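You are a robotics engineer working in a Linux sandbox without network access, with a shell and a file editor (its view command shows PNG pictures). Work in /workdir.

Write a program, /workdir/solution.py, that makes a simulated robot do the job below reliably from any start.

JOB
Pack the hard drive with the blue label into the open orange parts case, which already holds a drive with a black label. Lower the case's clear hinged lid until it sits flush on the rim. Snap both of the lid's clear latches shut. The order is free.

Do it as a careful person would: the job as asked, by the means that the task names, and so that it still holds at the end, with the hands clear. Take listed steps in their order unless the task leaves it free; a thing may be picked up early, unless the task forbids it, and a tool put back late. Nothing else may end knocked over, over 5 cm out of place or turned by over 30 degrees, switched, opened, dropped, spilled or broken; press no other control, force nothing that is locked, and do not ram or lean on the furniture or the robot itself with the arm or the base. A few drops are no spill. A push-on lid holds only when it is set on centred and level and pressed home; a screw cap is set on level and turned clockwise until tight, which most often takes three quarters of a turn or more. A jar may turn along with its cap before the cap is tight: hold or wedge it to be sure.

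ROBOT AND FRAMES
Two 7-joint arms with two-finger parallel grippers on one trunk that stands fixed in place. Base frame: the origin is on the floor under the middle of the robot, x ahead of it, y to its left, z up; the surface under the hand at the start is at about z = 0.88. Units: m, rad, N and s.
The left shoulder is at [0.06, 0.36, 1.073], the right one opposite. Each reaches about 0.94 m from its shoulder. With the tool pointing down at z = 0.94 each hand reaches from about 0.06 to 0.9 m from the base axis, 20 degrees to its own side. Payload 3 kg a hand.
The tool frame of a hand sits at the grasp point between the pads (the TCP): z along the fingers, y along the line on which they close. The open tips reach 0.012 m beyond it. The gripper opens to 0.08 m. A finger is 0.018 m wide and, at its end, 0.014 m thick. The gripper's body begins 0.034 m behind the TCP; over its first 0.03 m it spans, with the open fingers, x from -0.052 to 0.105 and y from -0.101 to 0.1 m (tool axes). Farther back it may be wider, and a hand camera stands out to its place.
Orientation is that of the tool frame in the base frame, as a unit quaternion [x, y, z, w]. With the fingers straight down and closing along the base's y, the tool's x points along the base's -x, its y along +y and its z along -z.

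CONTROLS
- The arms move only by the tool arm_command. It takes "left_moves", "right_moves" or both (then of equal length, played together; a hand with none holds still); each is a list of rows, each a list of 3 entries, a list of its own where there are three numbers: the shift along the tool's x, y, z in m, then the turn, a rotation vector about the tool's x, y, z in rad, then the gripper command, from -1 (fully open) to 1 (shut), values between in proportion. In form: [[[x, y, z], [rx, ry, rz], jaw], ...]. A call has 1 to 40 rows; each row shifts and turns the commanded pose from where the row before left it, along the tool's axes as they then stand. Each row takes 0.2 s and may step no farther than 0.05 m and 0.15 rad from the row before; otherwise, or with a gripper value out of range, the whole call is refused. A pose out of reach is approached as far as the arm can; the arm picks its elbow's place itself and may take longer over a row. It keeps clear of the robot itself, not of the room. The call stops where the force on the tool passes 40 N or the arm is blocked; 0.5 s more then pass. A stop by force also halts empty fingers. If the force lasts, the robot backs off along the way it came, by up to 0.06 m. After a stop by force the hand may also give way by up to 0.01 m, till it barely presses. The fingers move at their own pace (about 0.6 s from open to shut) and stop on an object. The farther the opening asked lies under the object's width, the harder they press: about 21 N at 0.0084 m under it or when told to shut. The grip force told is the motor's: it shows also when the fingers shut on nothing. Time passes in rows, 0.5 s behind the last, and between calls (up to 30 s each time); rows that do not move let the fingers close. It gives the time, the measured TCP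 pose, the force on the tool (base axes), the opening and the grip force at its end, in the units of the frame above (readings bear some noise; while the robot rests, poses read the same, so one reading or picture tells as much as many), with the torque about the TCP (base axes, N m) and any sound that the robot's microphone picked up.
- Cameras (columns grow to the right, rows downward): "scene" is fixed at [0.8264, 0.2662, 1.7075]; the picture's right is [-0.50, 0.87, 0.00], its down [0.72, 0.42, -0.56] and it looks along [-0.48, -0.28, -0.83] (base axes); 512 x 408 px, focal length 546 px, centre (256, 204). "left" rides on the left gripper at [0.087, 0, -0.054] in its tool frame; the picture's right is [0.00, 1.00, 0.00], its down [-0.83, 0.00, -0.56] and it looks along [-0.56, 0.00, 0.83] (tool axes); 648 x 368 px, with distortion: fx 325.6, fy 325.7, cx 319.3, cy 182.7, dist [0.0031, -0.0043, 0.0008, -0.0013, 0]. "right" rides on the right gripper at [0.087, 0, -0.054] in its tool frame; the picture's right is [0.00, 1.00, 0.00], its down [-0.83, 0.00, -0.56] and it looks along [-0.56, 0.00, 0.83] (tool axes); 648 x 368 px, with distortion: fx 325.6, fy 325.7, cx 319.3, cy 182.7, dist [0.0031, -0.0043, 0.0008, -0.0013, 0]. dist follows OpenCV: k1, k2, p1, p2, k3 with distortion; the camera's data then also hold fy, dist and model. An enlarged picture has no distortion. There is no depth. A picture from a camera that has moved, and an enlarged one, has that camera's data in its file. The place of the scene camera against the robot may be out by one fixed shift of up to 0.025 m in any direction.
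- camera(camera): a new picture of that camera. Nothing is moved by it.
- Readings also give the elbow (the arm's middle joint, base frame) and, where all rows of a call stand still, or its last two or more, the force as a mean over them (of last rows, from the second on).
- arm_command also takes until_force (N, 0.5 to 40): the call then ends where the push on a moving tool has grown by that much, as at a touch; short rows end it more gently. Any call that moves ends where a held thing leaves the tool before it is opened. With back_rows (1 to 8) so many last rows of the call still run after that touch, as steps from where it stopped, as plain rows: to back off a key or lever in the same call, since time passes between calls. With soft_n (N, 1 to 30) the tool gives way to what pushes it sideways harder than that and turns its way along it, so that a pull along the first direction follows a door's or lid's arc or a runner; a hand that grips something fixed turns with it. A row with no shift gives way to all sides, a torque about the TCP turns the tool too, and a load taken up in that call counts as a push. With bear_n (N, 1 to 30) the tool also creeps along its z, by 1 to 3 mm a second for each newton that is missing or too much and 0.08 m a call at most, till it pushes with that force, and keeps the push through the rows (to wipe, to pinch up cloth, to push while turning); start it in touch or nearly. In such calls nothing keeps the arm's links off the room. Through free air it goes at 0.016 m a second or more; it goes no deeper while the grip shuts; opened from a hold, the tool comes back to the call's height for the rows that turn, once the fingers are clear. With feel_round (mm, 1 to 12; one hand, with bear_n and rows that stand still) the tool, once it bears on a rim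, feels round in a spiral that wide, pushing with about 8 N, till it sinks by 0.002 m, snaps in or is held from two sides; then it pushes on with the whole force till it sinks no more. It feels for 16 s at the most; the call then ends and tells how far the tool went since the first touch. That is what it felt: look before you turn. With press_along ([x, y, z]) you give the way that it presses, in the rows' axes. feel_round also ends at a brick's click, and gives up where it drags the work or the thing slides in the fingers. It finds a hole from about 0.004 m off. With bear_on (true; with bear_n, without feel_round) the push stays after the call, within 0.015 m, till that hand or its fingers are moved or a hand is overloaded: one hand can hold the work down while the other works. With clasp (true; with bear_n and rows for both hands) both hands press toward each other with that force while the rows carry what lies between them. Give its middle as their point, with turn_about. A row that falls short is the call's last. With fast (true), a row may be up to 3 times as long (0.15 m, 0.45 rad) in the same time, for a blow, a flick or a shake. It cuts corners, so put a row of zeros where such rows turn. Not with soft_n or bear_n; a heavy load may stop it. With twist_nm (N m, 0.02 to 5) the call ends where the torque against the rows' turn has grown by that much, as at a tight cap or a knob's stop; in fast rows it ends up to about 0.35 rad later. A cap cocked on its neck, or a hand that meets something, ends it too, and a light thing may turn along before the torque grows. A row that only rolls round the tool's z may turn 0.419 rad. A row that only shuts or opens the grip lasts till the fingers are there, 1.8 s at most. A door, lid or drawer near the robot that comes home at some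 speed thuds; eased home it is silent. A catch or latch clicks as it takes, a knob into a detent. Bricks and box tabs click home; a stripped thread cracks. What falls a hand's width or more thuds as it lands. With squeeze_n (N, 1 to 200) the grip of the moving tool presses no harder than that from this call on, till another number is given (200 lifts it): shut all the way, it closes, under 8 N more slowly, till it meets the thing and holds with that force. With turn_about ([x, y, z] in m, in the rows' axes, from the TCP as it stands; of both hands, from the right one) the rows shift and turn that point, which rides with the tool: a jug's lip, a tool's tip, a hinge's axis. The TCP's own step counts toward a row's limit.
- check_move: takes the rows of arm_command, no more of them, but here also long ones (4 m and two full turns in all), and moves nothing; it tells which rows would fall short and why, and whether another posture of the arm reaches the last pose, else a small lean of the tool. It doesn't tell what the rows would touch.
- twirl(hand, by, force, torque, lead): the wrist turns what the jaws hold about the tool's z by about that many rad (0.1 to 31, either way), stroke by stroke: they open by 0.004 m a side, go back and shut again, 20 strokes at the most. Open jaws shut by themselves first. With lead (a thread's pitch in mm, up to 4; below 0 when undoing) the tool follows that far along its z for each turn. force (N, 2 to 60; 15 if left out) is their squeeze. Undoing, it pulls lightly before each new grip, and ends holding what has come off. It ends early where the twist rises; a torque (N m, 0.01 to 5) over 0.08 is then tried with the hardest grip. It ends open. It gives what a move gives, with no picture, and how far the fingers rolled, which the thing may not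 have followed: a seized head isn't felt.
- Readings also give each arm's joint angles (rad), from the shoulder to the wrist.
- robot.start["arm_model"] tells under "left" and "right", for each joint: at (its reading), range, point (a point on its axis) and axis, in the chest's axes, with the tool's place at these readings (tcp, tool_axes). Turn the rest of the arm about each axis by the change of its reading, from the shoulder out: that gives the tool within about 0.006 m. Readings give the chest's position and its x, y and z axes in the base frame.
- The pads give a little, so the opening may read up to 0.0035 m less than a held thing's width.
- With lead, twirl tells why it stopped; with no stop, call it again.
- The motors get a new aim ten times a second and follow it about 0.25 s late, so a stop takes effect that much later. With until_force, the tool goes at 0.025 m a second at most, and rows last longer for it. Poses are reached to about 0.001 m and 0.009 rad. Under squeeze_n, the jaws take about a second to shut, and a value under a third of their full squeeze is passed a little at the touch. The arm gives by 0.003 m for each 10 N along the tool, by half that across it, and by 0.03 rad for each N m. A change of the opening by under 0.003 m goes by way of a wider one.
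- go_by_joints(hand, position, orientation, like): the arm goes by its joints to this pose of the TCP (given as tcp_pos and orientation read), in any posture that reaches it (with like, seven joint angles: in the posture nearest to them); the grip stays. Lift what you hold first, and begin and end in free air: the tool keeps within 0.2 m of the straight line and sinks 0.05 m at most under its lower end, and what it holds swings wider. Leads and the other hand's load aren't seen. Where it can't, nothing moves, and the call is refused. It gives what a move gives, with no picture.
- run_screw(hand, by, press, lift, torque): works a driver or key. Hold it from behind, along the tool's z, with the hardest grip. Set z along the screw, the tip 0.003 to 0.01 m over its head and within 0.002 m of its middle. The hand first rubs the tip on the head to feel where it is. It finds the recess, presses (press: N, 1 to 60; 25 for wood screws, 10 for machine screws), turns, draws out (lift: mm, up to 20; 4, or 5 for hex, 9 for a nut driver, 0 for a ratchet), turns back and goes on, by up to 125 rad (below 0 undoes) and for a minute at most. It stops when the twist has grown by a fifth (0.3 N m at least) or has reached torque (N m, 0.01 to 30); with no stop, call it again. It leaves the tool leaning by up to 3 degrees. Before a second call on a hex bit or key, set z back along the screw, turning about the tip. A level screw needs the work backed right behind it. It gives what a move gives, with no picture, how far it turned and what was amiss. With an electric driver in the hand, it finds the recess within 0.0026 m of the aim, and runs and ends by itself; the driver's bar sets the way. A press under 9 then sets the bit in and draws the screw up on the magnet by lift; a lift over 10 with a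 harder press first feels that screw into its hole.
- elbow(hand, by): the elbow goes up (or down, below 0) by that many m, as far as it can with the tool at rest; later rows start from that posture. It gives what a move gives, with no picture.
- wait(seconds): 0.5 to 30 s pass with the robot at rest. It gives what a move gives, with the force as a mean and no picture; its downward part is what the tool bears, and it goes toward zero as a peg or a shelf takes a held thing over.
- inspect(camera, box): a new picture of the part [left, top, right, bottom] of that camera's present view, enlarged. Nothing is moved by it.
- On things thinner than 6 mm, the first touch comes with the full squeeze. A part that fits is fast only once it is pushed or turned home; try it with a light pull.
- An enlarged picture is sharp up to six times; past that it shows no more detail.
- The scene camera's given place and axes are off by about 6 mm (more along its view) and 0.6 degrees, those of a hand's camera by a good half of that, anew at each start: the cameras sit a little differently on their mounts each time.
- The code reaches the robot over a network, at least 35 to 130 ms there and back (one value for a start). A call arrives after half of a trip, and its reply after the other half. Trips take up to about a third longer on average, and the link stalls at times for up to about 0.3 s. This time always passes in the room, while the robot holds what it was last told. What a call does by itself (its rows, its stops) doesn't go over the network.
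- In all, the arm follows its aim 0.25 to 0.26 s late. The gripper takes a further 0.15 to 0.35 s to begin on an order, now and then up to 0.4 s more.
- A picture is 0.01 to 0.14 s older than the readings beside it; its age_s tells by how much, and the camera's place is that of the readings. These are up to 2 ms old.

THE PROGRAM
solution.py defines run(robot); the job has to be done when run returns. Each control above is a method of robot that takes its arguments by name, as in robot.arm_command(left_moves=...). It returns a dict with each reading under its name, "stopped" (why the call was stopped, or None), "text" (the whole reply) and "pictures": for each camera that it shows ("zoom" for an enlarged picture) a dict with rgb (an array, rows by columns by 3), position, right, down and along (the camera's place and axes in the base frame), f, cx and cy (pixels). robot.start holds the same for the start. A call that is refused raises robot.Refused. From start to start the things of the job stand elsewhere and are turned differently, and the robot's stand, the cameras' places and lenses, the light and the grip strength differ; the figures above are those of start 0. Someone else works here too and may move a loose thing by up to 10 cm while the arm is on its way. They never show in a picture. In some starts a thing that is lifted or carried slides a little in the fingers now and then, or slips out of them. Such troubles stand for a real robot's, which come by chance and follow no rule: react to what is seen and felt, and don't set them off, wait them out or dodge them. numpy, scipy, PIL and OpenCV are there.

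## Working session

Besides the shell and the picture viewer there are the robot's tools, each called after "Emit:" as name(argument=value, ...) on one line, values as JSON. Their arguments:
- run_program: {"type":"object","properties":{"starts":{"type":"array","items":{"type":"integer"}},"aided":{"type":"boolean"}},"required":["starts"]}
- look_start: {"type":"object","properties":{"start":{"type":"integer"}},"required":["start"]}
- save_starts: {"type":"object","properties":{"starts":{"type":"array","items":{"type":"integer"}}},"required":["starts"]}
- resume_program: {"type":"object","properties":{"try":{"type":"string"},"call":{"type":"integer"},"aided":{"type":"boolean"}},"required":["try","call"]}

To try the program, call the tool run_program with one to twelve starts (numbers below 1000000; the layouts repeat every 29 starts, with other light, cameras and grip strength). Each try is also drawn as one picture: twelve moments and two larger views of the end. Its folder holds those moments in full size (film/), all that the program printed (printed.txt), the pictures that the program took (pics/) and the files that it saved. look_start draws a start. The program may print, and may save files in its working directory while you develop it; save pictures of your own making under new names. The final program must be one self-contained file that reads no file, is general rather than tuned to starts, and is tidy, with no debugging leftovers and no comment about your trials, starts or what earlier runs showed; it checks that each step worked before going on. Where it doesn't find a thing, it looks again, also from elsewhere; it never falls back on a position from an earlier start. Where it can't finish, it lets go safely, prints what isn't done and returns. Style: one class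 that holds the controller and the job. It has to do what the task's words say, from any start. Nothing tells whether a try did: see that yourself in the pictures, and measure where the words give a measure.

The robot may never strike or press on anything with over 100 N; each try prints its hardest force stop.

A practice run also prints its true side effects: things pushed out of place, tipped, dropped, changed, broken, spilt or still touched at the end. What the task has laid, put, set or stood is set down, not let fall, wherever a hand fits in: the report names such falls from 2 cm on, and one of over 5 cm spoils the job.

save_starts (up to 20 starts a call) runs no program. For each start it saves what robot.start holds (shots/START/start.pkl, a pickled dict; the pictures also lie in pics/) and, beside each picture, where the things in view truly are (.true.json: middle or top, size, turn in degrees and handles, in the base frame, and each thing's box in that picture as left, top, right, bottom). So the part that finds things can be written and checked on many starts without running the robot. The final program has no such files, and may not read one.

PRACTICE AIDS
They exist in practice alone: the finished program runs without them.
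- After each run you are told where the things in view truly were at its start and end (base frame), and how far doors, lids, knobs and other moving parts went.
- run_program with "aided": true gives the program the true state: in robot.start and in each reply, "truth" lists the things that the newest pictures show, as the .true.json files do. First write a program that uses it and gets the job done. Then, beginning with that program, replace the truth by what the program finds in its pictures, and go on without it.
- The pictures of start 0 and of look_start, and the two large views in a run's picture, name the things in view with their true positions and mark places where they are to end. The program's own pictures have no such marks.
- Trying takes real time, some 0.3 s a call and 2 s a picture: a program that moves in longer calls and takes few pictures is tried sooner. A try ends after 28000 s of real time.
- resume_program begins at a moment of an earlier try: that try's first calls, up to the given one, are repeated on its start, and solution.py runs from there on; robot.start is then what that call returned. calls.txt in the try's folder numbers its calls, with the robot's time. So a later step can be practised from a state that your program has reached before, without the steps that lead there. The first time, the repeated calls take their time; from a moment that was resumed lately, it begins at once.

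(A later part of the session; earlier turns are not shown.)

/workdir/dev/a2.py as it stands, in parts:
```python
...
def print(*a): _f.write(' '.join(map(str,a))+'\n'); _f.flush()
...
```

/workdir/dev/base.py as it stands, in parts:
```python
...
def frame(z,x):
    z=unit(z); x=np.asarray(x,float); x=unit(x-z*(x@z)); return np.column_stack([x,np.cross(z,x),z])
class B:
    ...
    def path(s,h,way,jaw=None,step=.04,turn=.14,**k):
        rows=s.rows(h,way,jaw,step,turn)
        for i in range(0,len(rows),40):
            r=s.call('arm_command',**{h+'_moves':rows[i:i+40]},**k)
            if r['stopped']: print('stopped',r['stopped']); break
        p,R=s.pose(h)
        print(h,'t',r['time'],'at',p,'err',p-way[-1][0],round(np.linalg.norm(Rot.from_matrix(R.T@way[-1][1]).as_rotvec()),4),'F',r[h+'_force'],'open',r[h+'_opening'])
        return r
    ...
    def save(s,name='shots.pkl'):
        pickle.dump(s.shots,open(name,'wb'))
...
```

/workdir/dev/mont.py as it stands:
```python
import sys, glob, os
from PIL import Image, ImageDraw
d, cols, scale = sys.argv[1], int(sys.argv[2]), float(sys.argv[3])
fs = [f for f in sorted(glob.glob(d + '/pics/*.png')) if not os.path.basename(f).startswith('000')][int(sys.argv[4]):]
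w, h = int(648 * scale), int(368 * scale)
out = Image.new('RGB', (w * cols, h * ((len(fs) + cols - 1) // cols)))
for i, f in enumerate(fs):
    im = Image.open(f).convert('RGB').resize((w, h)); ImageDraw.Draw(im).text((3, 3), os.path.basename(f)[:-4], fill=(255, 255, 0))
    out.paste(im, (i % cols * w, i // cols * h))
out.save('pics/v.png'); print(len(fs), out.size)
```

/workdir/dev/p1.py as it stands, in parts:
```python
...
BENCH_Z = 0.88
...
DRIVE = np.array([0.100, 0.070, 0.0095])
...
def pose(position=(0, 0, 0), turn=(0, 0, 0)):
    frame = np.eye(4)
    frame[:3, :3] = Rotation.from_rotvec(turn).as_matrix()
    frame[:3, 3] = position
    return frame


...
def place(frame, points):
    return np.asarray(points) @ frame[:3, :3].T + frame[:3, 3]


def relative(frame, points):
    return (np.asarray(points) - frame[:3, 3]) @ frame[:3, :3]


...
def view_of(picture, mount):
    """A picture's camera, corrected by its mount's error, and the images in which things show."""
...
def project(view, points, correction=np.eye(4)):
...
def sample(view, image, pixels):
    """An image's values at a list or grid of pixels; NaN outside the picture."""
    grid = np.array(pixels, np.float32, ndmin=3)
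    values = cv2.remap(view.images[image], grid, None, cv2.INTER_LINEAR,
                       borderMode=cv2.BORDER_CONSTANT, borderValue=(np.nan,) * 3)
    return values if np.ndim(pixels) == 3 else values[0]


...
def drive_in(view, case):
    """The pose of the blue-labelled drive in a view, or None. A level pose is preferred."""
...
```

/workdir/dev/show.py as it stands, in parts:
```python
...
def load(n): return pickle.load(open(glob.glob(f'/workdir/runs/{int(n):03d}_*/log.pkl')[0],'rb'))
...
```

View /workdir/pics/v.png

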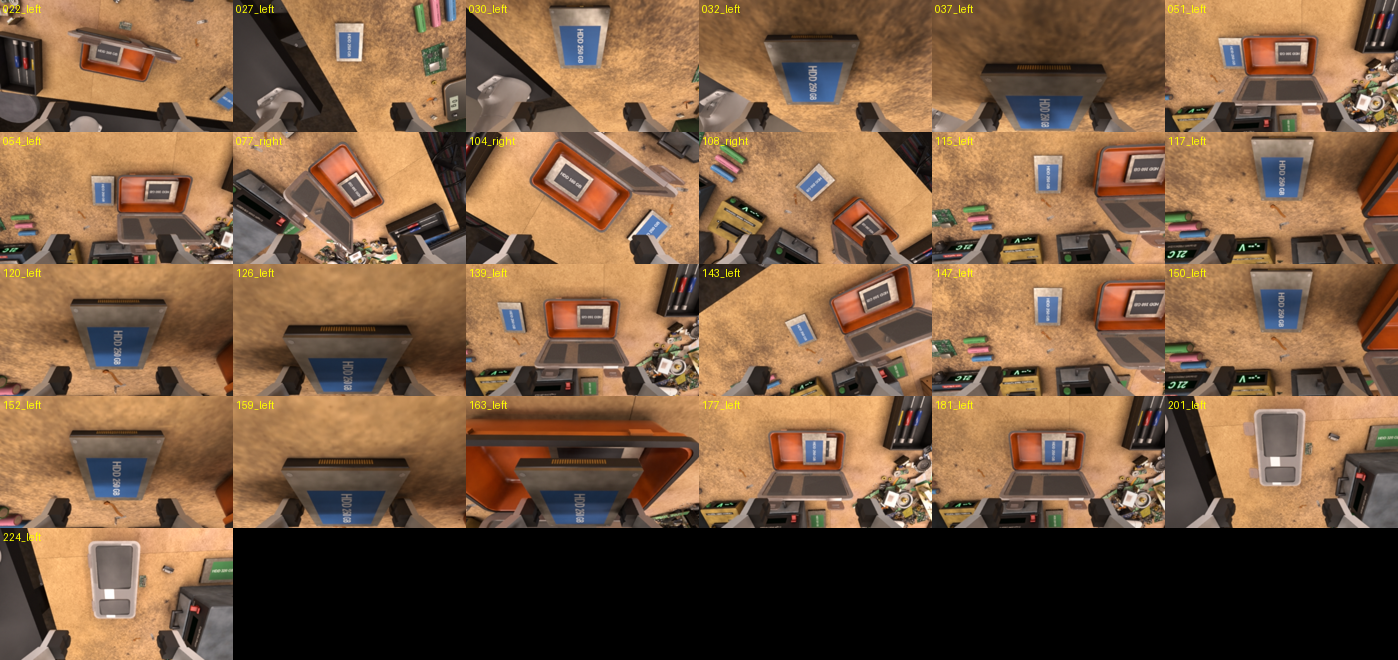

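Emit:
run_program(starts=[1036,1037,1038,1039,1040,1041,1042,1043], aided=false)

```text
start 1036: the program ran to its end; ended at 144 s after 101 calls; force stops 0; side effects: none; picture: runs/045_start1036/film.png
truly, at the start (base frame, m): hard drive middle [0.611, -0.328, 0.885], turned -93.0 degrees; orange parts case top [0.481, 0.141, 0.883], turned 71.0 degrees; parts case lid middle [0.423, 0.161, 0.988], turned to 92.0 degrees (shut 0.0, open 92.0); left case latch middle [0.402, 0.105, 1.064], turned to 80.0 degrees (shut 0.0, open 80.0); right case latch middle [0.442, 0.22, 1.064], turned to 80.0 degrees (shut 0.0, open 80.0); lithium cell middle [0.685, -0.13, 0.889], turned -90.0 degrees; lithium cell middle [0.719, -0.13, 0.889], turned -90.0 degrees; hard drive middle [0.469, 0.107, 0.889], turned 71.0 degrees; lithium cell middle [0.753, -0.13, 0.889], turned -90.0 degrees; flex offcut middle [0.689, 0.08, 0.888], turned 44.0 degrees; test button middle [0.801, -0.066, 0.909], slid to -0.0 (shut 0.0, open 0.003); parts case middle [0.483, 0.14, 0.903], turned 71.0 degrees; disk eraser switch middle [0.807, 0.256, 0.974], turned to -22.0 degrees (shut -22.0, open 22.0); erase button middle [0.811, 0.126, 0.977], slid to -0.0 (shut 0.0, open 0.003); router board middle [0.71, -0.26, 0.887], turned -90.0 degrees; steel bracket middle [0.745, 0.089, 0.884], turned 111.0 degrees
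truly, at the end (base frame, m): parts case lid middle [0.479, 0.142, 0.932], turned to -0.0 degrees (shut 0.0, open 92.0); left case latch middle [0.519, 0.065, 0.917], turned to -0.0 degrees (shut 0.0, open 80.0); right case latch middle [0.558, 0.18, 0.917], turned to -0.0 degrees (shut 0.0, open 80.0); parts case middle [0.482, 0.141, 0.903], turned 71.0 degrees; flex offcut middle [0.689, 0.08, 0.888], turned 44.0 degrees; steel bracket middle [0.745, 0.089, 0.884], turned 111.0 degrees; lithium cell middle [0.685, -0.13, 0.889], turned -90.0 degrees
truly, parts that move: parts case lid turns from 0 (shut) to 92 (open) degrees: 92 at the start, -0 to 92 on the way, -0 at the end; left case latch turns from 0 (shut) to 80 (open) degrees: 80 at the start, -0 to 80 on the way, -0 at the end; right case latch turns from 0 (shut) to 80 (open) degrees: 80 at the start, -0 to 80 on the way, -0 at the end; test button slides from 0 (shut) to 3 (open) mm: -0 at the start, -0 to -0 on the way, -0 at the end; disk eraser switch turns from -22 (shut) to 22 (open) degrees: -22 at the start, -22 to -22 on the way, -22 at the end; erase button slides from 0 (shut) to 3 (open) mm: -0 at the start, -0 to -0 on the way, -0 at the end; laptop lid turns from 0 (shut) to 120 (open) degrees: -0 at the start, -0 to -0 on the way, -0 at the end; preheater dial turns from 0 (shut) to 120 (open) degrees: 0 at the start, 0 to 0 on the way, 0 at the end
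The drive is packed, the lid is flush and both latches are shut.

start 1037: the program ran to its end; ended at 141 s after 103 calls; force stops 0; side effects: none; picture: runs/045_start1037/film.png
truly, at the start (base frame, m): hard drive middle [0.499, -0.07, 0.885], turned -80.0 degrees; orange parts case top [0.501, 0.085, 0.883], turned 5.0 degrees; parts case lid middle [0.495, 0.146, 0.988], turned to 92.0 degrees (shut 0.0, open 92.0); left case latch middle [0.435, 0.142, 1.064], turned to 80.0 degrees (shut 0.0, open 80.0); right case latch middle [0.557, 0.153, 1.064], turned to 80.0 degrees (shut 0.0, open 80.0); disk eraser switch middle [0.707, 0.156, 0.974], turned to -22.0 degrees (shut -22.0, open 22.0); display module middle [0.697, 0.481, 0.92], turned -114.0 degrees; board fragment middle [0.567, 0.507, 0.896], turned 131.0 degrees; plastic offcut middle [0.527, 0.551, 0.922], turned -145.0 degrees; board fragment middle [0.669, 0.51, 0.905], turned 175.0 degrees; studded fin block middle [0.692, 0.463, 0.898], turned -90.0 degrees; choke coil middle [0.636, 0.467, 0.883], turned 98.0 degrees; plastic gear middle [0.617, 0.505, 0.892], turned -91.0 degrees; capacitor middle [0.663, 0.466, 0.884], turned -93.0 degrees; choke coil middle [0.6, 0.501, 0.886], turned -180.0 degrees; jack socket middle [0.659, 0.484, 0.886], turned 18.0 degrees
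truly, at the end (base frame, m): hard drive middle [0.481, 0.085, 0.898], turned -85.0 degrees; orange parts case top [0.501, 0.086, 0.883], turned 5.0 degrees; parts case lid middle [0.501, 0.086, 0.932], turned to -0.0 degrees (shut 0.0, open 92.0); left case latch middle [0.446, 0.019, 0.917], turned to -0.0 degrees (shut 0.0, open 80.0); right case latch middle [0.568, 0.03, 0.917], turned to -0.0 degrees (shut 0.0, open 80.0); parts case middle [0.501, 0.084, 0.903], turned 5.0 degrees; hard drive middle [0.465, 0.083, 0.889], turned 5.0 degrees; antenna lead middle [0.363, 0.608, 0.868]; erase button middle [0.711, 0.026, 0.977], slid to -0.0 (shut 0.0, open 0.003); disk eraser switch middle [0.707, 0.156, 0.974], turned to -22.0 degrees (shut -22.0, open 22.0); screwdriver tray middle [0.432, 0.509, 0.9], turned -93.0 degrees; flex offcut middle [0.589, -0.02, 0.888], turned 44.0 degrees; board fragment middle [0.6, 0.2, 0.884], turned -90.0 degrees; precision screwdriver middle [0.433, 0.523, 0.891], turned -93.0 degrees; precision screwdriver middle [0.431, 0.497, 0.891], turned -93.0 degrees; laptop lid middle [0.332, 0.793, 0.912], turned to -0.0 degrees (shut 0.0, open 120.0)
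truly, parts that move: parts case lid turns from 0 (shut) to 92 (open) degrees: 92 at the start, -0 to 92 on the way, -0 at the end; left case latch turns from 0 (shut) to 80 (open) degrees: 80 at the start, -0 to 80 on the way, -0 at the end; right case latch turns from 0 (shut) to 80 (open) degrees: 80 at the start, -0 to 80 on the way, -0 at the end; disk eraser switch turns from -22 (shut) to 22 (open) degrees: -22 at the start, -22 to -22 on the way, -22 at the end; laptop lid turns from 0 (shut) to 120 (open) degrees: -0 at the start, -0 to -0 on the way, -0 at the end; erase button slides from 0 (shut) to 3 (open) mm: -0 at the start, -0 to -0 on the way, -0 at the end; disk eraser drawer slides from 0 (shut) to 125 (open) mm: 0 at the start, 0 to 0 on the way, 0 at the end; cell tester spring contact slides from 0 (shut) to 11 (open) mm: -0 at the start, -0 to -0 on the way, -0 at the end
The drive is packed, the lid is flush and both latches are shut.

start 1038: the program ran to its end; ended at 125 s after 94 calls; force stops 0; side effects: none; picture: runs/045_start1038/film.png
truly, at the start (base frame, m): hard drive middle [0.492, -0.216, 0.885], turned 54.0 degrees; orange parts case top [0.466, 0.047, 0.883], turned -101.0 degrees; parts case lid middle [0.527, 0.035, 0.988], turned to 92.0 degrees (shut 0.0, open 92.0); left case latch middle [0.539, 0.094, 1.064], turned to 80.0 degrees (shut 0.0, open 80.0); right case latch middle [0.516, -0.026, 1.064], turned to 80.0 degrees (shut 0.0, open 80.0); hard drive middle [0.473, 0.082, 0.889], turned -101.0 degrees; parts case middle [0.464, 0.047, 0.903], turned -101.0 degrees; lithium cell middle [0.685, -0.18, 0.889], turned -90.0 degrees; lithium cell middle [0.719, -0.18, 0.889],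 turned -90.0 degrees; lithium cell middle [0.753, -0.18, 0.889], turned -90.0 degrees; board fragment middle [0.7, 0.25, 0.884], turned -90.0 degrees; test button middle [0.801, -0.116, 0.909], slid to -0.0 (shut 0.0, open 0.003); disk eraser switch middle [0.807, 0.206, 0.974], turned to -22.0 degrees (shut -22.0, open 22.0); flex offcut middle [0.689, 0.03, 0.888], turned 44.0 degrees; router board middle [0.71, -0.31, 0.887], turned -90.0 degrees; erase button middle [0.811, 0.076, 0.977], slid to -0.0 (shut 0.0, open 0.003)
truly, at the end (base frame, m): hard drive middle [0.473, 0.068, 0.898], turned -11.0 degrees; orange parts case top [0.469, 0.046, 0.883], turned -101.0 degrees; parts case lid middle [0.469, 0.046, 0.932], turned to -0.0 degrees (shut 0.0, open 92.0); left case latch middle [0.419, 0.117, 0.917], turned to -0.0 degrees (shut 0.0, open 80.0); right case latch middle [0.396, -0.003, 0.917], turned to -0.0 degrees (shut 0.0, open 80.0); parts case middle [0.466, 0.047, 0.903], turned -101.0 degrees; hard drive middle [0.476, 0.083, 0.889], turned -101.0 degrees; flex offcut middle [0.689, 0.03, 0.888], turned 44.0 degrees; screwdriver tray middle [0.532, 0.559, 0.9], turned -93.0 degrees; steel bracket middle [0.745, 0.039, 0.884], turned 111.0 degrees; erase button middle [0.811, 0.076, 0.977], slid to -0.0 (shut 0.0, open 0.003); precision screwdriver middle [0.531, 0.547, 0.891], turned -93.0 degrees; precision screwdriver middle [0.53, 0.521, 0.891], turned -93.0 degrees; lithium cell middle [0.685, -0.18, 0.889], turned -90.0 degrees; precision screwdriver middle [0.533, 0.573, 0.891], turned -93.0 degrees; laptop lid middle [0.432, 0.843, 0.912], turned to -0.0 degrees (shut 0.0, open 120.0)
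truly, parts that move: parts case lid turns from 0 (shut) to 92 (open) degrees: 92 at the start, -0 to 92 on the way, -0 at the end; left case latch turns from 0 (shut) to 80 (open) degrees: 80 at the start, -0 to 80 on the way, -0 at the end; right case latch turns from 0 (shut) to 80 (open) degrees: 80 at the start, -0 to 80 on the way, -0 at the end; test button slides from 0 (shut) to 3 (open) mm: -0 at the start, -0 to -0 on the way, -0 at the end; disk eraser switch turns from -22 (shut) to 22 (open) degrees: -22 at the start, -22 to -22 on the way, -22 at the end; erase button slides from 0 (shut) to 3 (open) mm: -0 at the start, -0 to -0 on the way, -0 at the end; laptop lid turns from 0 (shut) to 120 (open) degrees: -0 at the start, -0 to -0 on the way, -0 at the end; preheater dial turns from 0 (shut) to 120 (open) degrees: 0 at the start, 0 to 0 on the way, 0 at the end
The drive is packed, the lid is flush and both latches are shut.

start 1039: the program ran to its end; ended at 132 s after 105 calls; force stops 0; side effects: cell green was pushed out of place; picture: runs/045_start1039/film.png
truly, at the start (base frame, m): hard drive middle [0.46, -0.122, 0.885], turned -82.0 degrees; orange parts case top [0.474, 0.075, 0.883], turned -96.0 degrees; parts case lid middle [0.535, 0.068, 0.988], turned to 92.0 degrees (shut 0.0, open 92.0); left case latch middle [0.543, 0.128, 1.064], turned to 80.0 degrees (shut 0.0, open 80.0); right case latch middle [0.53, 0.007, 1.064], turned to 80.0 degrees (shut 0.0, open 80.0); lithium cell middle [0.585, -0.18, 0.889], turned -90.0 degrees; lithium cell middle [0.619, -0.18, 0.889], turned -90.0 degrees; lithium cell middle [0.653, -0.18, 0.889], turned -90.0 degrees; test button middle [0.701, -0.116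, 0.909], slid to -0.0 (shut 0.0, open 0.003); router board middle [0.61, -0.31, 0.887], turned -90.0 degrees; disk eraser switch middle [0.707, 0.206, 0.974], turned to -22.0 degrees (shut -22.0, open 22.0); preheater dial middle [0.694, -0.326, 0.91], turned to 0.0 degrees (shut 0.0, open 120.0); cell tester spring contact middle [0.78, -0.037, 0.944], slid to -0.0 (shut 0.0, open 0.011); erase button middle [0.711, 0.076, 0.977], slid to -0.0 (shut 0.0, open 0.003); flex offcut middle [0.589, 0.03, 0.888], turned 44.0 degrees; choke coil middle [0.6, -0.385, 0.883], turned 86.0 degrees
truly, at the end (base frame, m): hard drive middle [0.479, 0.095, 0.898], turned 173.0 degrees; orange parts case top [0.476, 0.075, 0.883], turned -97.0 degrees; parts case lid middle [0.476, 0.075, 0.932], turned to -0.0 degrees (shut 0.0, open 92.0); left case latch middle [0.422, 0.142, 0.917], turned to -0.0 degrees (shut 0.0, open 80.0); right case latch middle [0.407, 0.02, 0.917], turned to 0.1 degrees (shut 0.0, open 80.0); parts case middle [0.474, 0.075, 0.903], turned -97.0 degrees; hard drive middle [0.481, 0.11, 0.889], turned -97.0 degrees; flex offcut middle [0.589, 0.03, 0.888], turned 44.0 degrees; erase button middle [0.711, 0.076, 0.977], slid to -0.0 (shut 0.0, open 0.003); screwdriver tray middle [0.432, 0.559, 0.9], turned -93.0 degrees; precision screwdriver middle [0.431, 0.547, 0.891], turned -93.0 degrees; precision screwdriver middle [0.433, 0.573, 0.891], turned -93.0 degrees; precision screwdriver middle [0.43, 0.521, 0.891], turned -93.0 degrees; steel bracket middle [0.645, 0.039, 0.884], turned 111.0 degrees; disk eraser switch middle [0.707, 0.206, 0.974], turned to -22.0 degrees (shut -22.0, open 22.0); plastic offcut middle [0.527, 0.601, 0.922], turned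 -145.0 degrees
truly, parts that move: parts case lid turns from 0 (shut) to 92 (open) degrees: 92 at the start, -0 to 92 on the way, -0 at the end; left case latch turns from 0 (shut) to 80 (open) degrees: 80 at the start, -0 to 80 on the way, -0 at the end; right case latch turns from 0 (shut) to 80 (open) degrees: 80 at the start, 0.1 to 80 on the way, 0.1 at the end; test button slides from 0 (shut) to 3 (open) mm: -0 at the start, -0 to -0 on the way, -0 at the end; disk eraser switch turns from -22 (shut) to 22 (open) degrees: -22 at the start, -22 to -22 on the way, -22 at the end; preheater dial turns from 0 (shut) to 120 (open) degrees: 0 at the start, 0 to 0 on the way, 0 at the end; cell tester spring contact slides from 0 (shut) to 11 (open) mm: -0 at the start, -0 to -0 on the way, -0 at the end; erase button slides from 0 (shut) to 3 (open) mm: -0 at the start, -0 to -0 on the way, -0 at the end
The drive is packed, the lid is flush and both latches are shut.

start 1040: the program ran to its end; ended at 149 s after 109 calls; force stops 0; side effects: none; picture: runs/045_start1040/film.png
truly, at the start (base frame, m): hard drive middle [0.474, -0.116, 0.885], turned 176.0 degrees; orange parts case top [0.396, 0.218, 0.883], turned -92.0 degrees; parts case lid middle [0.458, 0.216, 0.988], turned to 92.0 degrees (shut 0.0, open 92.0); left case latch middle [0.46, 0.276, 1.064], turned to 80.0 degrees (shut 0.0, open 80.0); right case latch middle [0.457, 0.154, 1.064], turned to 80.0 degrees (shut 0.0, open 80.0); precision screwdriver middle [0.48, 0.571, 0.891], turned -93.0 degrees; screwdriver tray middle [0.482, 0.609, 0.9], turned -93.0 degrees; precision screwdriver middle [0.481, 0.597, 0.891], turned -93.0 degrees; precision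 screwdriver middle [0.483, 0.623, 0.891], turned -93.0 degrees; plastic offcut middle [0.577, 0.651, 0.922], turned -145.0 degrees; board fragment middle [0.618, 0.607, 0.896], turned 131.0 degrees; tuner can middle [0.635, 0.634, 0.888], turned -86.0 degrees; choke coil middle [0.65, 0.601, 0.886], turned -180.0 degrees; capacitor middle [0.643, 0.613, 0.885], turned 83.0 degrees; antenna lead middle [0.413, 0.708, 0.868]; plastic gear middle [0.667, 0.605, 0.892], turned -91.0 degrees
truly, at the end (base frame, m): hard drive middle [0.399, 0.238, 0.898], turned 180.0 degrees; orange parts case top [0.399, 0.219, 0.883], turned -90.0 degrees; parts case lid middle [0.399, 0.219, 0.932], turned to -0.0 degrees (shut 0.0, open 92.0); left case latch middle [0.337, 0.279, 0.917], turned to -0.0 degrees (shut 0.0, open 80.0); right case latch middle [0.337, 0.157, 0.917], turned to -0.0 degrees (shut 0.0, open 80.0); parts case middle [0.397, 0.219, 0.903], turned -90.0 degrees; hard drive middle [0.399, 0.255, 0.889], turned -90.0 degrees; screwdriver tray middle [0.482, 0.609, 0.9], turned -93.0 degrees; flex offcut middle [0.639, 0.08, 0.888], turned 44.0 degrees; board fragment middle [0.65, 0.3, 0.884], turned -90.0 degrees; disk eraser switch middle [0.757, 0.256, 0.974], turned to -22.0 degrees (shut -22.0, open 22.0); steel bracket middle [0.695, 0.089, 0.884], turned 111.0 degrees; monitor socket middle [0.72, 0.335, 0.886], turned -23.0 degrees
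truly, parts that move: parts case lid turns from 0 (shut) to 92 (open) degrees: 92 at the start, -0 to 92 on the way, -0 at the end; left case latch turns from 0 (shut) to 80 (open) degrees: 80 at the start, -0 to 80 on the way, -0 at the end; right case latch turns from 0 (shut) to 80 (open) degrees: 80 at the start, -0 to 80 on the way, -0 at the end; erase button slides from 0 (shut) to 3 (open) mm: -0 at the start, -0 to -0 on the way, -0 at the end; laptop lid turns from 0 (shut) to 120 (open) degrees: -0 at the start, -0 to -0 on the way, -0 at the end; disk eraser switch turns from -22 (shut) to 22 (open) degrees: -22 at the start, -22 to -22 on the way, -22 at the end; test button slides from 0 (shut) to 3 (open) mm: -0 at the start, -0 to -0 on the way, -0 at the end; preheater dial turns from 0 (shut) to 120 (open) degrees: 0 at the start, 0 to 0 on the way, 0 at the end
The drive is packed, the lid is flush and both latches are shut.

start 1041: the program ran to its end; ended at 178 s after 128 calls; force stops 0; side effects: none; picture: runs/045_start1041/film.png
truly, at the start (base frame, m): hard drive middle [0.531, -0.015, 0.885], turned 104.0 degrees; orange parts case top [0.479, 0.236, 0.883], turned 60.0 degrees; parts case lid middle [0.426, 0.267, 0.988], turned to 92.0 degrees (shut 0.0, open 92.0); left case latch middle [0.394, 0.216, 1.064], turned to 80.0 degrees (shut 0.0, open 80.0); right case latch middle [0.456, 0.321, 1.064], turned to 80.0 degrees (shut 0.0, open 80.0); screwdriver tray middle [0.532, 0.509, 0.9], turned -93.0 degrees; precision screwdriver middle [0.53, 0.471, 0.891], turned -93.0 degrees; precision screwdriver middle [0.531, 0.497, 0.891], turned -93.0 degrees; precision screwdriver middle [0.533, 0.523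, 0.891], turned -93.0 degrees; parts case middle [0.481, 0.235, 0.903], turned 60.0 degrees; plastic offcut middle [0.627, 0.551, 0.922], turned -145.0 degrees; hard drive middle [0.461, 0.205, 0.889], turned 60.0 degrees; antenna lead middle [0.463, 0.608, 0.868]; antenna lead middle [0.443, 0.614, 0.87]; board fragment middle [0.667, 0.507, 0.896], turned 131.0 degrees; flex offcut middle [0.689, -0.02, 0.888], turned 44.0 degrees
truly, at the end (base frame, m): parts case lid middle [0.477, 0.237, 0.932], turned to -0.0 degrees (shut 0.0, open 92.0); left case latch middle [0.499, 0.154, 0.917], turned to -0.0 degrees (shut 0.0, open 80.0); right case latch middle [0.562, 0.258, 0.917], turned to -0.0 degrees (shut 0.0, open 80.0); parts case middle [0.479, 0.236, 0.903], turned 59.0 degrees; board fragment middle [0.7, 0.2, 0.884], turned -90.0 degrees; flex offcut middle [0.689, -0.02, 0.888], turned 44.0 degrees; erase button middle [0.811, 0.026, 0.977], slid to -0.0 (shut 0.0, open 0.003)
truly, parts that move: parts case lid turns from 0 (shut) to 92 (open) degrees: 92 at the start, -0 to 92 on the way, -0 at the end; left case latch turns from 0 (shut) to 80 (open) degrees: 80 at the start, -0 to 80 on the way, -0 at the end; right case latch turns from 0 (shut) to 80 (open) degrees: 80 at the start, -0 to 80 on the way, -0 at the end; laptop lid turns from 0 (shut) to 120 (open) degrees: -0 at the start, -0 to -0 on the way, -0 at the end; disk eraser switch turns from -22 (shut) to 22 (open) degrees: -22 at the start, -22 to -22 on the way, -22 at the end; erase button slides from 0 (shut) to 3 (open) mm: -0 at the start, -0 to -0 on the way, -0 at the end; disk eraser drawer slides from 0 (shut) to 125 (open) mm: 0 at the start, 0 to 0 on the way, 0 at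 the end; test button slides from 0 (shut) to 3 (open) mm: -0 at the start, -0 to -0 on the way, -0 at the end
The drive is packed, the lid is flush and both latches are shut.

start 1042: the program ran to its end; ended at 119 s after 91 calls; force stops 0; side effects: none; picture: runs/045_start1042/film.png
truly, at the start (base frame, m): hard drive middle [0.392, -0.3, 0.885], turned 126.0 degrees; orange parts case top [0.439, -0.019, 0.883], turned 25.0 degrees; parts case lid middle [0.413, 0.037, 0.988], turned to 92.0 degrees (shut 0.0, open 92.0); left case latch middle [0.358, 0.013, 1.064], turned to 80.0 degrees (shut 0.0, open 80.0); right case latch middle [0.469, 0.064, 1.064], turned to 80.0 degrees (shut 0.0, open 80.0); disk eraser switch middle [0.707, 0.156, 0.974], turned to -22.0 degrees (shut -22.0, open 22.0); erase button middle [0.711, 0.026, 0.977], slid to -0.0 (shut 0.0, open 0.003); lithium cell middle [0.585, -0.23, 0.889], turned -90.0 degrees; lithium cell middle [0.619, -0.23, 0.889], turned -90.0 degrees; board fragment middle [0.6, 0.2, 0.884], turned -90.0 degrees; lithium cell middle [0.653, -0.23, 0.889], turned -90.0 degrees; test button middle [0.701, -0.166, 0.909], slid to -0.0 (shut 0.0, open 0.003); monitor socket middle [0.67, 0.235, 0.886], turned -23.0 degrees; router board middle [0.61, -0.36, 0.887], turned -90.0 degrees; preheater dial middle [0.694, -0.376, 0.91], turned to 0.0 degrees (shut 0.0, open 120.0); parts case middle [0.44, -0.021, 0.903], turned 25.0 degrees
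truly, at the end (base frame, m): parts case lid middle [0.438, -0.017, 0.932], turned to -0.0 degrees (shut 0.0, open 92.0); left case latch middle [0.409, -0.099, 0.917], turned to 0.1 degrees (shut 0.0, open 80.0); right case latch middle [0.52, -0.048, 0.917], turned to 0.1 degrees (shut 0.0, open 80.0); parts case middle [0.439, -0.019, 0.903], turned 24.0 degrees; hard drive middle [0.405, -0.032, 0.889], turned 24.0 degrees; screwdriver tray middle [0.432, 0.509, 0.9], turned -93.0 degrees; flex offcut middle [0.589, -0.02, 0.888], turned 44.0 degrees; precision screwdriver middle [0.433, 0.523, 0.891], turned -93.0 degrees; precision screwdriver middle [0.431, 0.497, 0.891], turned -93.0 degrees; laptop lid middle [0.332, 0.793, 0.912], turned to -0.0 degrees (shut 0.0, open 120.0); precision screwdriver middle [0.43, 0.471, 0.891], turned -93.0 degrees; laptop middle [0.334, 0.793, 0.894], turned -86.0 degrees; erase button middle [0.711, 0.026, 0.977], slid to -0.0 (shut 0.0, open 0.003); plastic offcut middle [0.527, 0.551, 0.922], turned -145.0 degrees; steel bracket middle [0.645, -0.011, 0.884], turned 111.0 degrees; lithium cell middle [0.585, -0.23, 0.889], turned -90.0 degrees
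truly, parts that move: parts case lid turns from 0 (shut) to 92 (open) degrees: 92 at the start, -0 to 92 on the way, -0 at the end; left case latch turns from 0 (shut) to 80 (open) degrees: 80 at the start, 0.1 to 80 on the way, 0.1 at the end; right case latch turns from 0 (shut) to 80 (open) degrees: 80 at the start, 0.1 to 80 on the way, 0.1 at the end; disk eraser switch turns from -22 (shut) to 22 (open) degrees: -22 at the start, -22 to -22 on the way, -22 at the end; erase button slides from 0 (shut) to 3 (open) mm: -0 at the start, -0 to -0 on the way, -0 at the end; test button slides from 0 (shut) to 3 (open) mm: -0 at the start, -0 to -0 on the way, -0 at the end; preheater dial turns from 0 (shut) to 120 (open) degrees: 0 at the start, 0 to 0 on the way, 0 at the end; laptop lid turns from 0 (shut) to 120 (open) degrees: -0 at the start, -0 to -0 on the way, -0 at the end
The drive is packed, the lid is flush and both latches are shut.

start 1043: the program ran to its end; ended at 150 s after 123 calls; force stops 0; side effects: none; picture: runs/045_start1043/film.png
truly, at the start (base frame, m): hard drive middle [0.531, -0.088, 0.885], turned 142.0 degrees; orange parts case top [0.461, 0.247, 0.883], turned -99.0 degrees; parts case lid middle [0.522, 0.237, 0.988], turned to 92.0 degrees (shut 0.0, open 92.0); left case latch middle [0.533, 0.296, 1.064], turned to 80.0 degrees (shut 0.0, open 80.0); right case latch middle [0.513, 0.176, 1.064], turned to 80.0 degrees (shut 0.0, open 80.0); erase button middle [0.761, 0.076, 0.977], slid to -0.0 (shut 0.0, open 0.003); hard drive middle [0.467, 0.283, 0.889], turned -99.0 degrees; parts case middle [0.459, 0.247, 0.903], turned -99.0 degrees; flex offcut middle [0.639, 0.03, 0.888], turned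 44.0 degrees; lithium cell middle [0.635, -0.18, 0.889], turned -90.0 degrees; precision screwdriver middle [0.48, 0.521, 0.891], turned -93.0 degrees; steel bracket middle [0.695, 0.039, 0.884], turned 111.0 degrees; test button middle [0.751, -0.116, 0.909], slid to -0.0 (shut 0.0, open 0.003); screwdriver tray middle [0.482, 0.559, 0.9], turned -93.0 degrees; lithium cell middle [0.669, -0.18, 0.889], turned -90.0 degrees; precision screwdriver middle [0.481, 0.547, 0.891], turned -93.0 degrees
truly, at the end (base frame, m): hard drive middle [0.472, 0.267, 0.898], turned -8.0 degrees; orange parts case top [0.469, 0.246, 0.883], turned -98.0 degrees; parts case lid middle [0.469, 0.246, 0.932], turned to -0.0 degrees (shut 0.0, open 92.0); left case latch middle [0.416, 0.314, 0.917], turned to -0.0 degrees (shut 0.0, open 80.0); right case latch middle [0.399, 0.193, 0.917], turned to -0.0 degrees (shut 0.0, open 80.0); parts case middle [0.467, 0.246, 0.903], turned -98.0 degrees; hard drive middle [0.474, 0.282, 0.889], turned -98.0 degrees; antenna lead middle [0.413, 0.658, 0.868]; board fragment middle [0.65, 0.25, 0.884], turned -90.0 degrees; screwdriver tray middle [0.482, 0.559, 0.9], turned -93.0 degrees; precision screwdriver middle [0.481, 0.547, 0.891], turned -93.0 degrees; precision screwdriver middle [0.48, 0.521, 0.891], turned -93.0 degrees; precision screwdriver middle [0.483, 0.573, 0.891], turned -93.0 degrees; flex offcut middle [0.639, 0.03, 0.888], turned 44.0 degrees; erase button middle [0.761, 0.076, 0.977], slid to -0.0 (shut 0.0, open 0.003); monitor socket middle [0.72, 0.285, 0.886], turned -23.0 degrees
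truly, parts that move: parts case lid turns from 0 (shut) to 92 (open) degrees: 92 at the start, -0 to 92 on the way, -0 at the end; left case latch turns from 0 (shut) to 80 (open) degrees: 80 at the start, -0 to 80 on the way, -0 at the end; right case latch turns from 0 (shut) to 80 (open) degrees: 80 at the start, -0 to 80 on the way, -0 at the end; erase button slides from 0 (shut) to 3 (open) mm: -0 at the start, -0 to -0 on the way, -0 at the end; test button slides from 0 (shut) to 3 (open) mm: -0 at the start, -0 to -0 on the way, -0 at the end; laptop lid turns from 0 (shut) to 120 (open) degrees: -0 at the start, -0 to -0 on the way, -0 at the end; disk eraser switch turns from -22 (shut) to 22 (open) degrees: -22 at the start, -22 to -22 on the way, -22 at the end; disk eraser drawer slides from 0 (shut) to 125 (open) mm: 0 at the start, 0 to 0 on the way, 0 at the end
The drive is packed, the lid is flush and both latches are shut.
```

```bash
cd /workdir && python dev/mont.py runs/044_start1031 6 0.33 4
```

```text
11 (1278, 242)
```

View /workdir/pics/v.png

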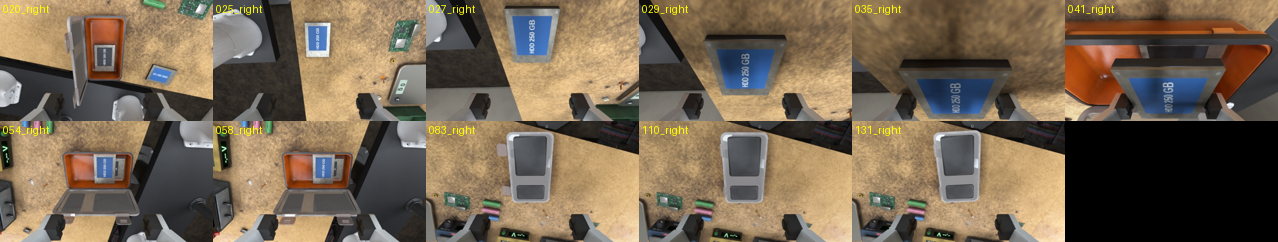

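View /workdir/runs/045_start1039/film.png

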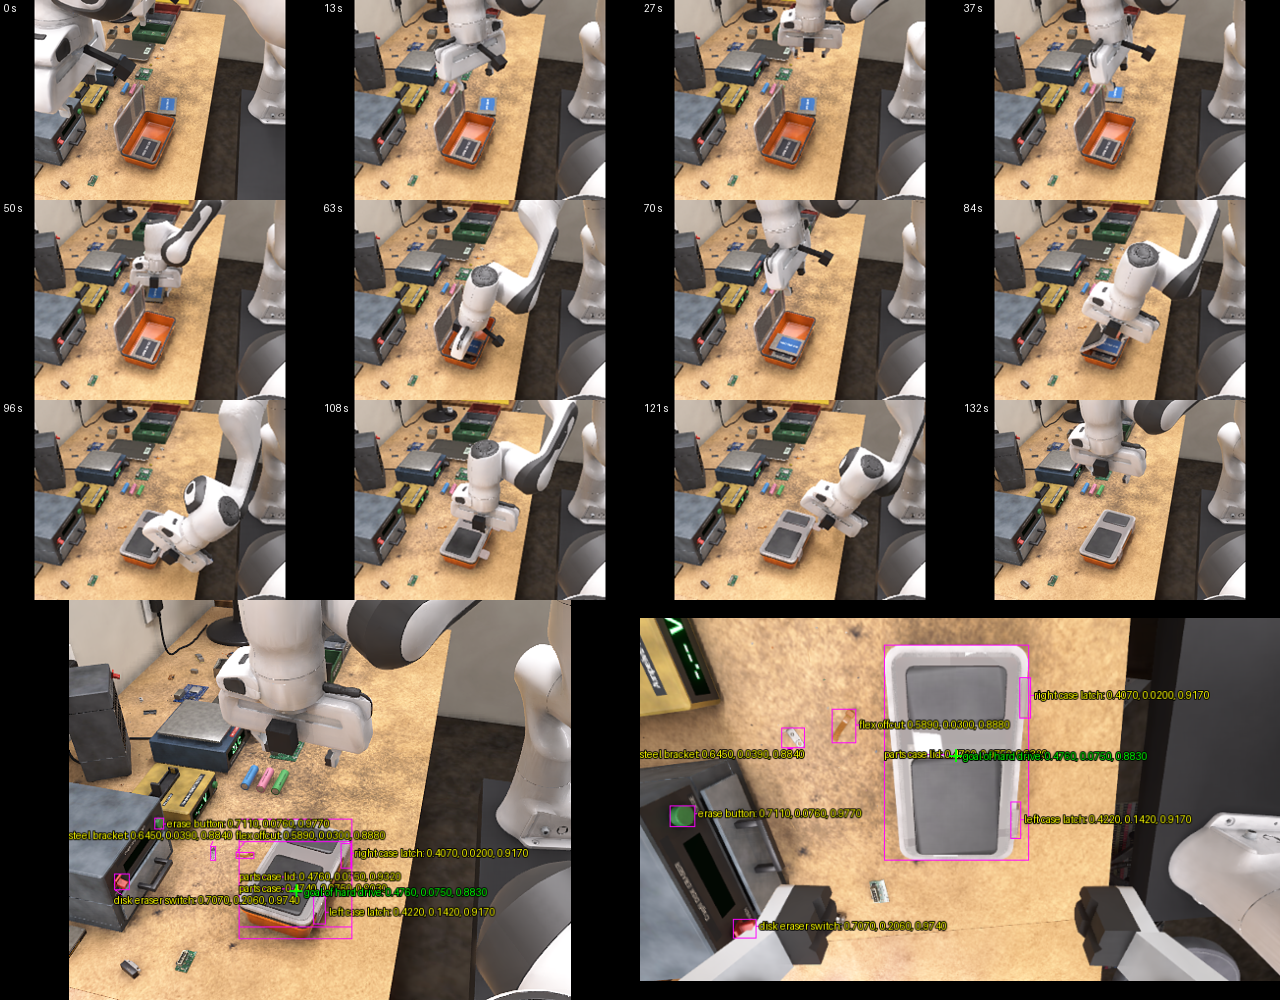

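```bash
cd /workdir && python dev/mont.py runs/045_start1039 5 0.42 0; sed -n 16,56p runs/045_start1039/calls.txt | awk '{printf "%s:%s:%s ", $1, $2, substr($4,1,3)}'
```

```text
19 (1360, 616)
16:21.4:arm 17:21.4:cam 18:22.6:che 19:22.6:che 20:26.6:arm 21:26.7:cam 22:28.1:arm 23:28.2:cam 24:29.2:arm 25:29.2:cam 26:31.1:arm 27:31.1:che 28:32.1:arm 29:32.9:arm 30:32.9:che 31:37.1:arm 32:37.2:cam 33:37.3:che 34:39.4:arm 35:39.5:cam 36:40.4:che 37:40.5:che 38:43.5:arm 39:43.5:cam 40:45.0:arm 41:45.1:cam 42:46.1:arm 43:46.2:cam 44:47.0:arm 45:49.7:arm 46:49.8:cam 47:51.3:arm 48:52.1:arm 49:57.5:arm 50:57.5:cam 51:58.4:arm 52:59.1:arm 53:61.9:arm 54:63.4:arm 55:64.6:arm 56:66.2:arm 
```

View /workdir/pics/v.png

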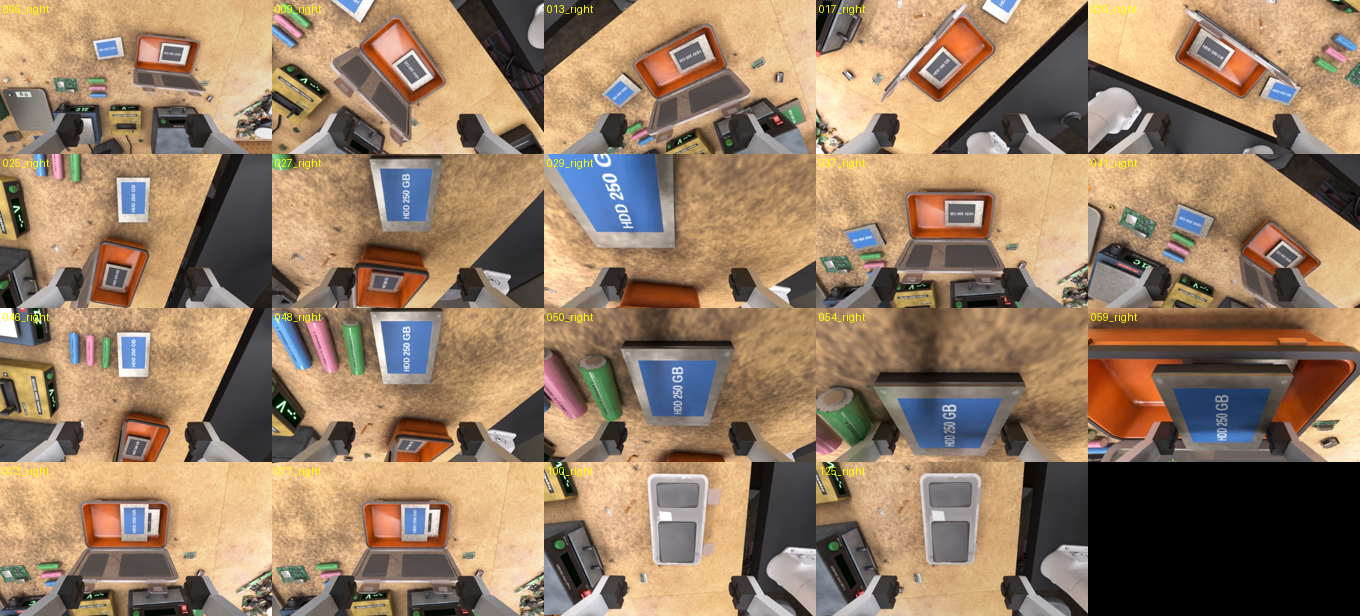

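```bash
cd /workdir && cat > dev/lit.py <<'EOF'
import sys, glob, pickle, json, os
sys.path.insert(0, '/workdir/dev')
import numpy as np, cv2
from PIL import Image
from p1 import *
items = []
def add(tag, pic):
    v = view_of(pic, np.eye(4))
    h = v.frame[2, 3] - BENCH_Z
    if h < 0.12: return
    d = drive_in(v, pose((5, 5, 0)))
    if d is None or abs(d[2, 3] - BENCH_Z) > 0.006: return
    items.append((tag, h, pic, d))
for f in sorted(glob.glob('/workdir/runs/*/log.pkl')):
    try: log = pickle.load(open(f, 'rb'))
    except Exception: continue
    for i, e in enumerate(log):
        if isinstance(e, dict) and e.get('tag', '').endswith('close_in'): add(f.split('/')[3] + ':%d' % i, e['pic'])
for f in sorted(glob.glob('/workdir/runs/04[45]_*/pics/*.json')):
    if '/000_' in f: continue
    j = json.load(open(f)); j['rgb'] = np.array(Image.open(f[:-5] + '.png').convert('RGB'))
    n = len(items); add(f.split('/')[3] + ':' + os.path.basename(f)[:3], j)
    if len(items) > n:
        v = view_of(j, np.eye(4)); d = items[-1][3]
        if abs(relative(d, v.frame[:3, 3])[1]) > 0.01: items.pop()
pickle.dump(items, open('/tmp/lit.pkl', 'wb')); print(len(items), np.histogram([i[1] for i in items], 8))
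EOF
ls runs/*/log.pkl | wc -l; head -c 400 runs/045_start1039/pics/046_right.json; echo; python dev/lit.py
```

```text
74
{"position": [0.5332, -0.2548, 1.1858], "right": [-0.9907, -0.136, 0.0046], "down": [-0.1205, 0.8926, 0.4344], "along": [-0.0632, 0.4299, -0.9007], "f": 325.6, "cx": 319.3, "cy": 182.7, "fy": 325.7, "dist": [0.0031, -0.0043, 0.0008, -0.0013, 0], "model": "radial", "age_s": 0.022}
240 (array([104,   0,   0, 116,  19,   0,   0,   1]), array([0.1404, 0.1844, 0.2284, 0.2724, 0.3164, 0.3604, 0.4044, 0.4484,
       0.4924]))
```

```bash
cd /workdir && cat > dev/lit2.py <<'EOF'
import sys, pickle
sys.path.insert(0, '/workdir/dev')
import numpy as np, cv2
from PIL import Image
from p1 import *
items = pickle.load(open('/tmp/lit.pkl', 'rb'))
xs = np.arange(-0.14, 0.1401, 0.002)
grid = np.stack(np.meshgrid(xs, xs, [DRIVE[2]], indexing='ij'), -1)[:, :, 0]
own = (abs(grid[..., :2]) < DRIVE[:2] / 2 + 0.005).all(-1)
def oddness(v, d):
    logs = np.log(sample(v, 'rgb', project(v, place(d, grid))) + 15)
    near = ~own & (abs(grid[..., :2]) < 0.1).all(-1)
    diff = logs - np.nanmedian(logs[near], 0)
    light = diff.mean(-1)
    return np.linalg.norm(diff - light[..., None], axis=-1), light, np.exp(logs) - 15
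rows = []
for tag, h, pic, d in items:
    v = view_of(pic, np.eye(4)); c, l, rgb = oddness(v, d)
    zs = [(abs(grid[..., 0]) < 0.015) & (s * grid[..., 1] > 0.041) & (s * grid[..., 1] < 0.062) for s in (1, -1)]
    rows.append((max(np.nanpercentile(c[z], 90) for z in zs), min(np.nanpercentile(l[z], 10) for z in zs), tag, h, c, rgb, max(np.isnan(c[z]).mean() for z in zs)))
rows.sort(key=lambda r: -r[0])
print(np.percentile([r[0] for r in rows], (10, 50, 90, 95)).round(3), np.percentile([r[1] for r in rows], (1, 5, 50)).round(2), max(r[6] for r in rows))
for r in rows[:14]: print('%.3f %.2f %s %.2f' % r[:4])
sel = rows[:14] + rows[14::23][:10]
tiles = [np.vstack([np.nan_to_num(r[5]).clip(0, 255).astype(np.uint8), np.dstack([(np.nan_to_num(r[4]) > t) * 255 for t in (0.12, 0.16, 0.2)]).astype(np.uint8)]) for r in sel]
Image.fromarray(np.vstack([np.hstack(tiles[i:i + 8]) for i in range(0, 24, 8)])).save('pics/v.png')
EOF
python dev/lit2.py 2>&1 | grep -v Warn
```

```text
  return _nanquantile_unchecked(
[nan nan nan nan] [nan nan nan] 1.0
0.973 0.15 023_start41:14 0.15
0.558 -0.32 045_start1036:053 0.36
0.519 -0.53 045_start1039:048 0.14
0.509 -0.51 045_start1039:046 0.31
0.507 -0.23 044_start1029:095 0.36
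0.464 -0.13 044_start1028:053 0.36
0.462 -0.29 045_start1041:098 0.36
0.457 0.04 045_start1040:074 0.36
0.445 -0.33 045_start1042:055 0.36
0.421 -0.16 023_start41:13 0.30
0.413 -0.05 044_start1034:054 0.36
0.388 -0.30 044_start1032:053 0.36
0.371 -0.29 044_start1031:054 0.36
0.361 -0.26 044_start1033:058 0.36
```

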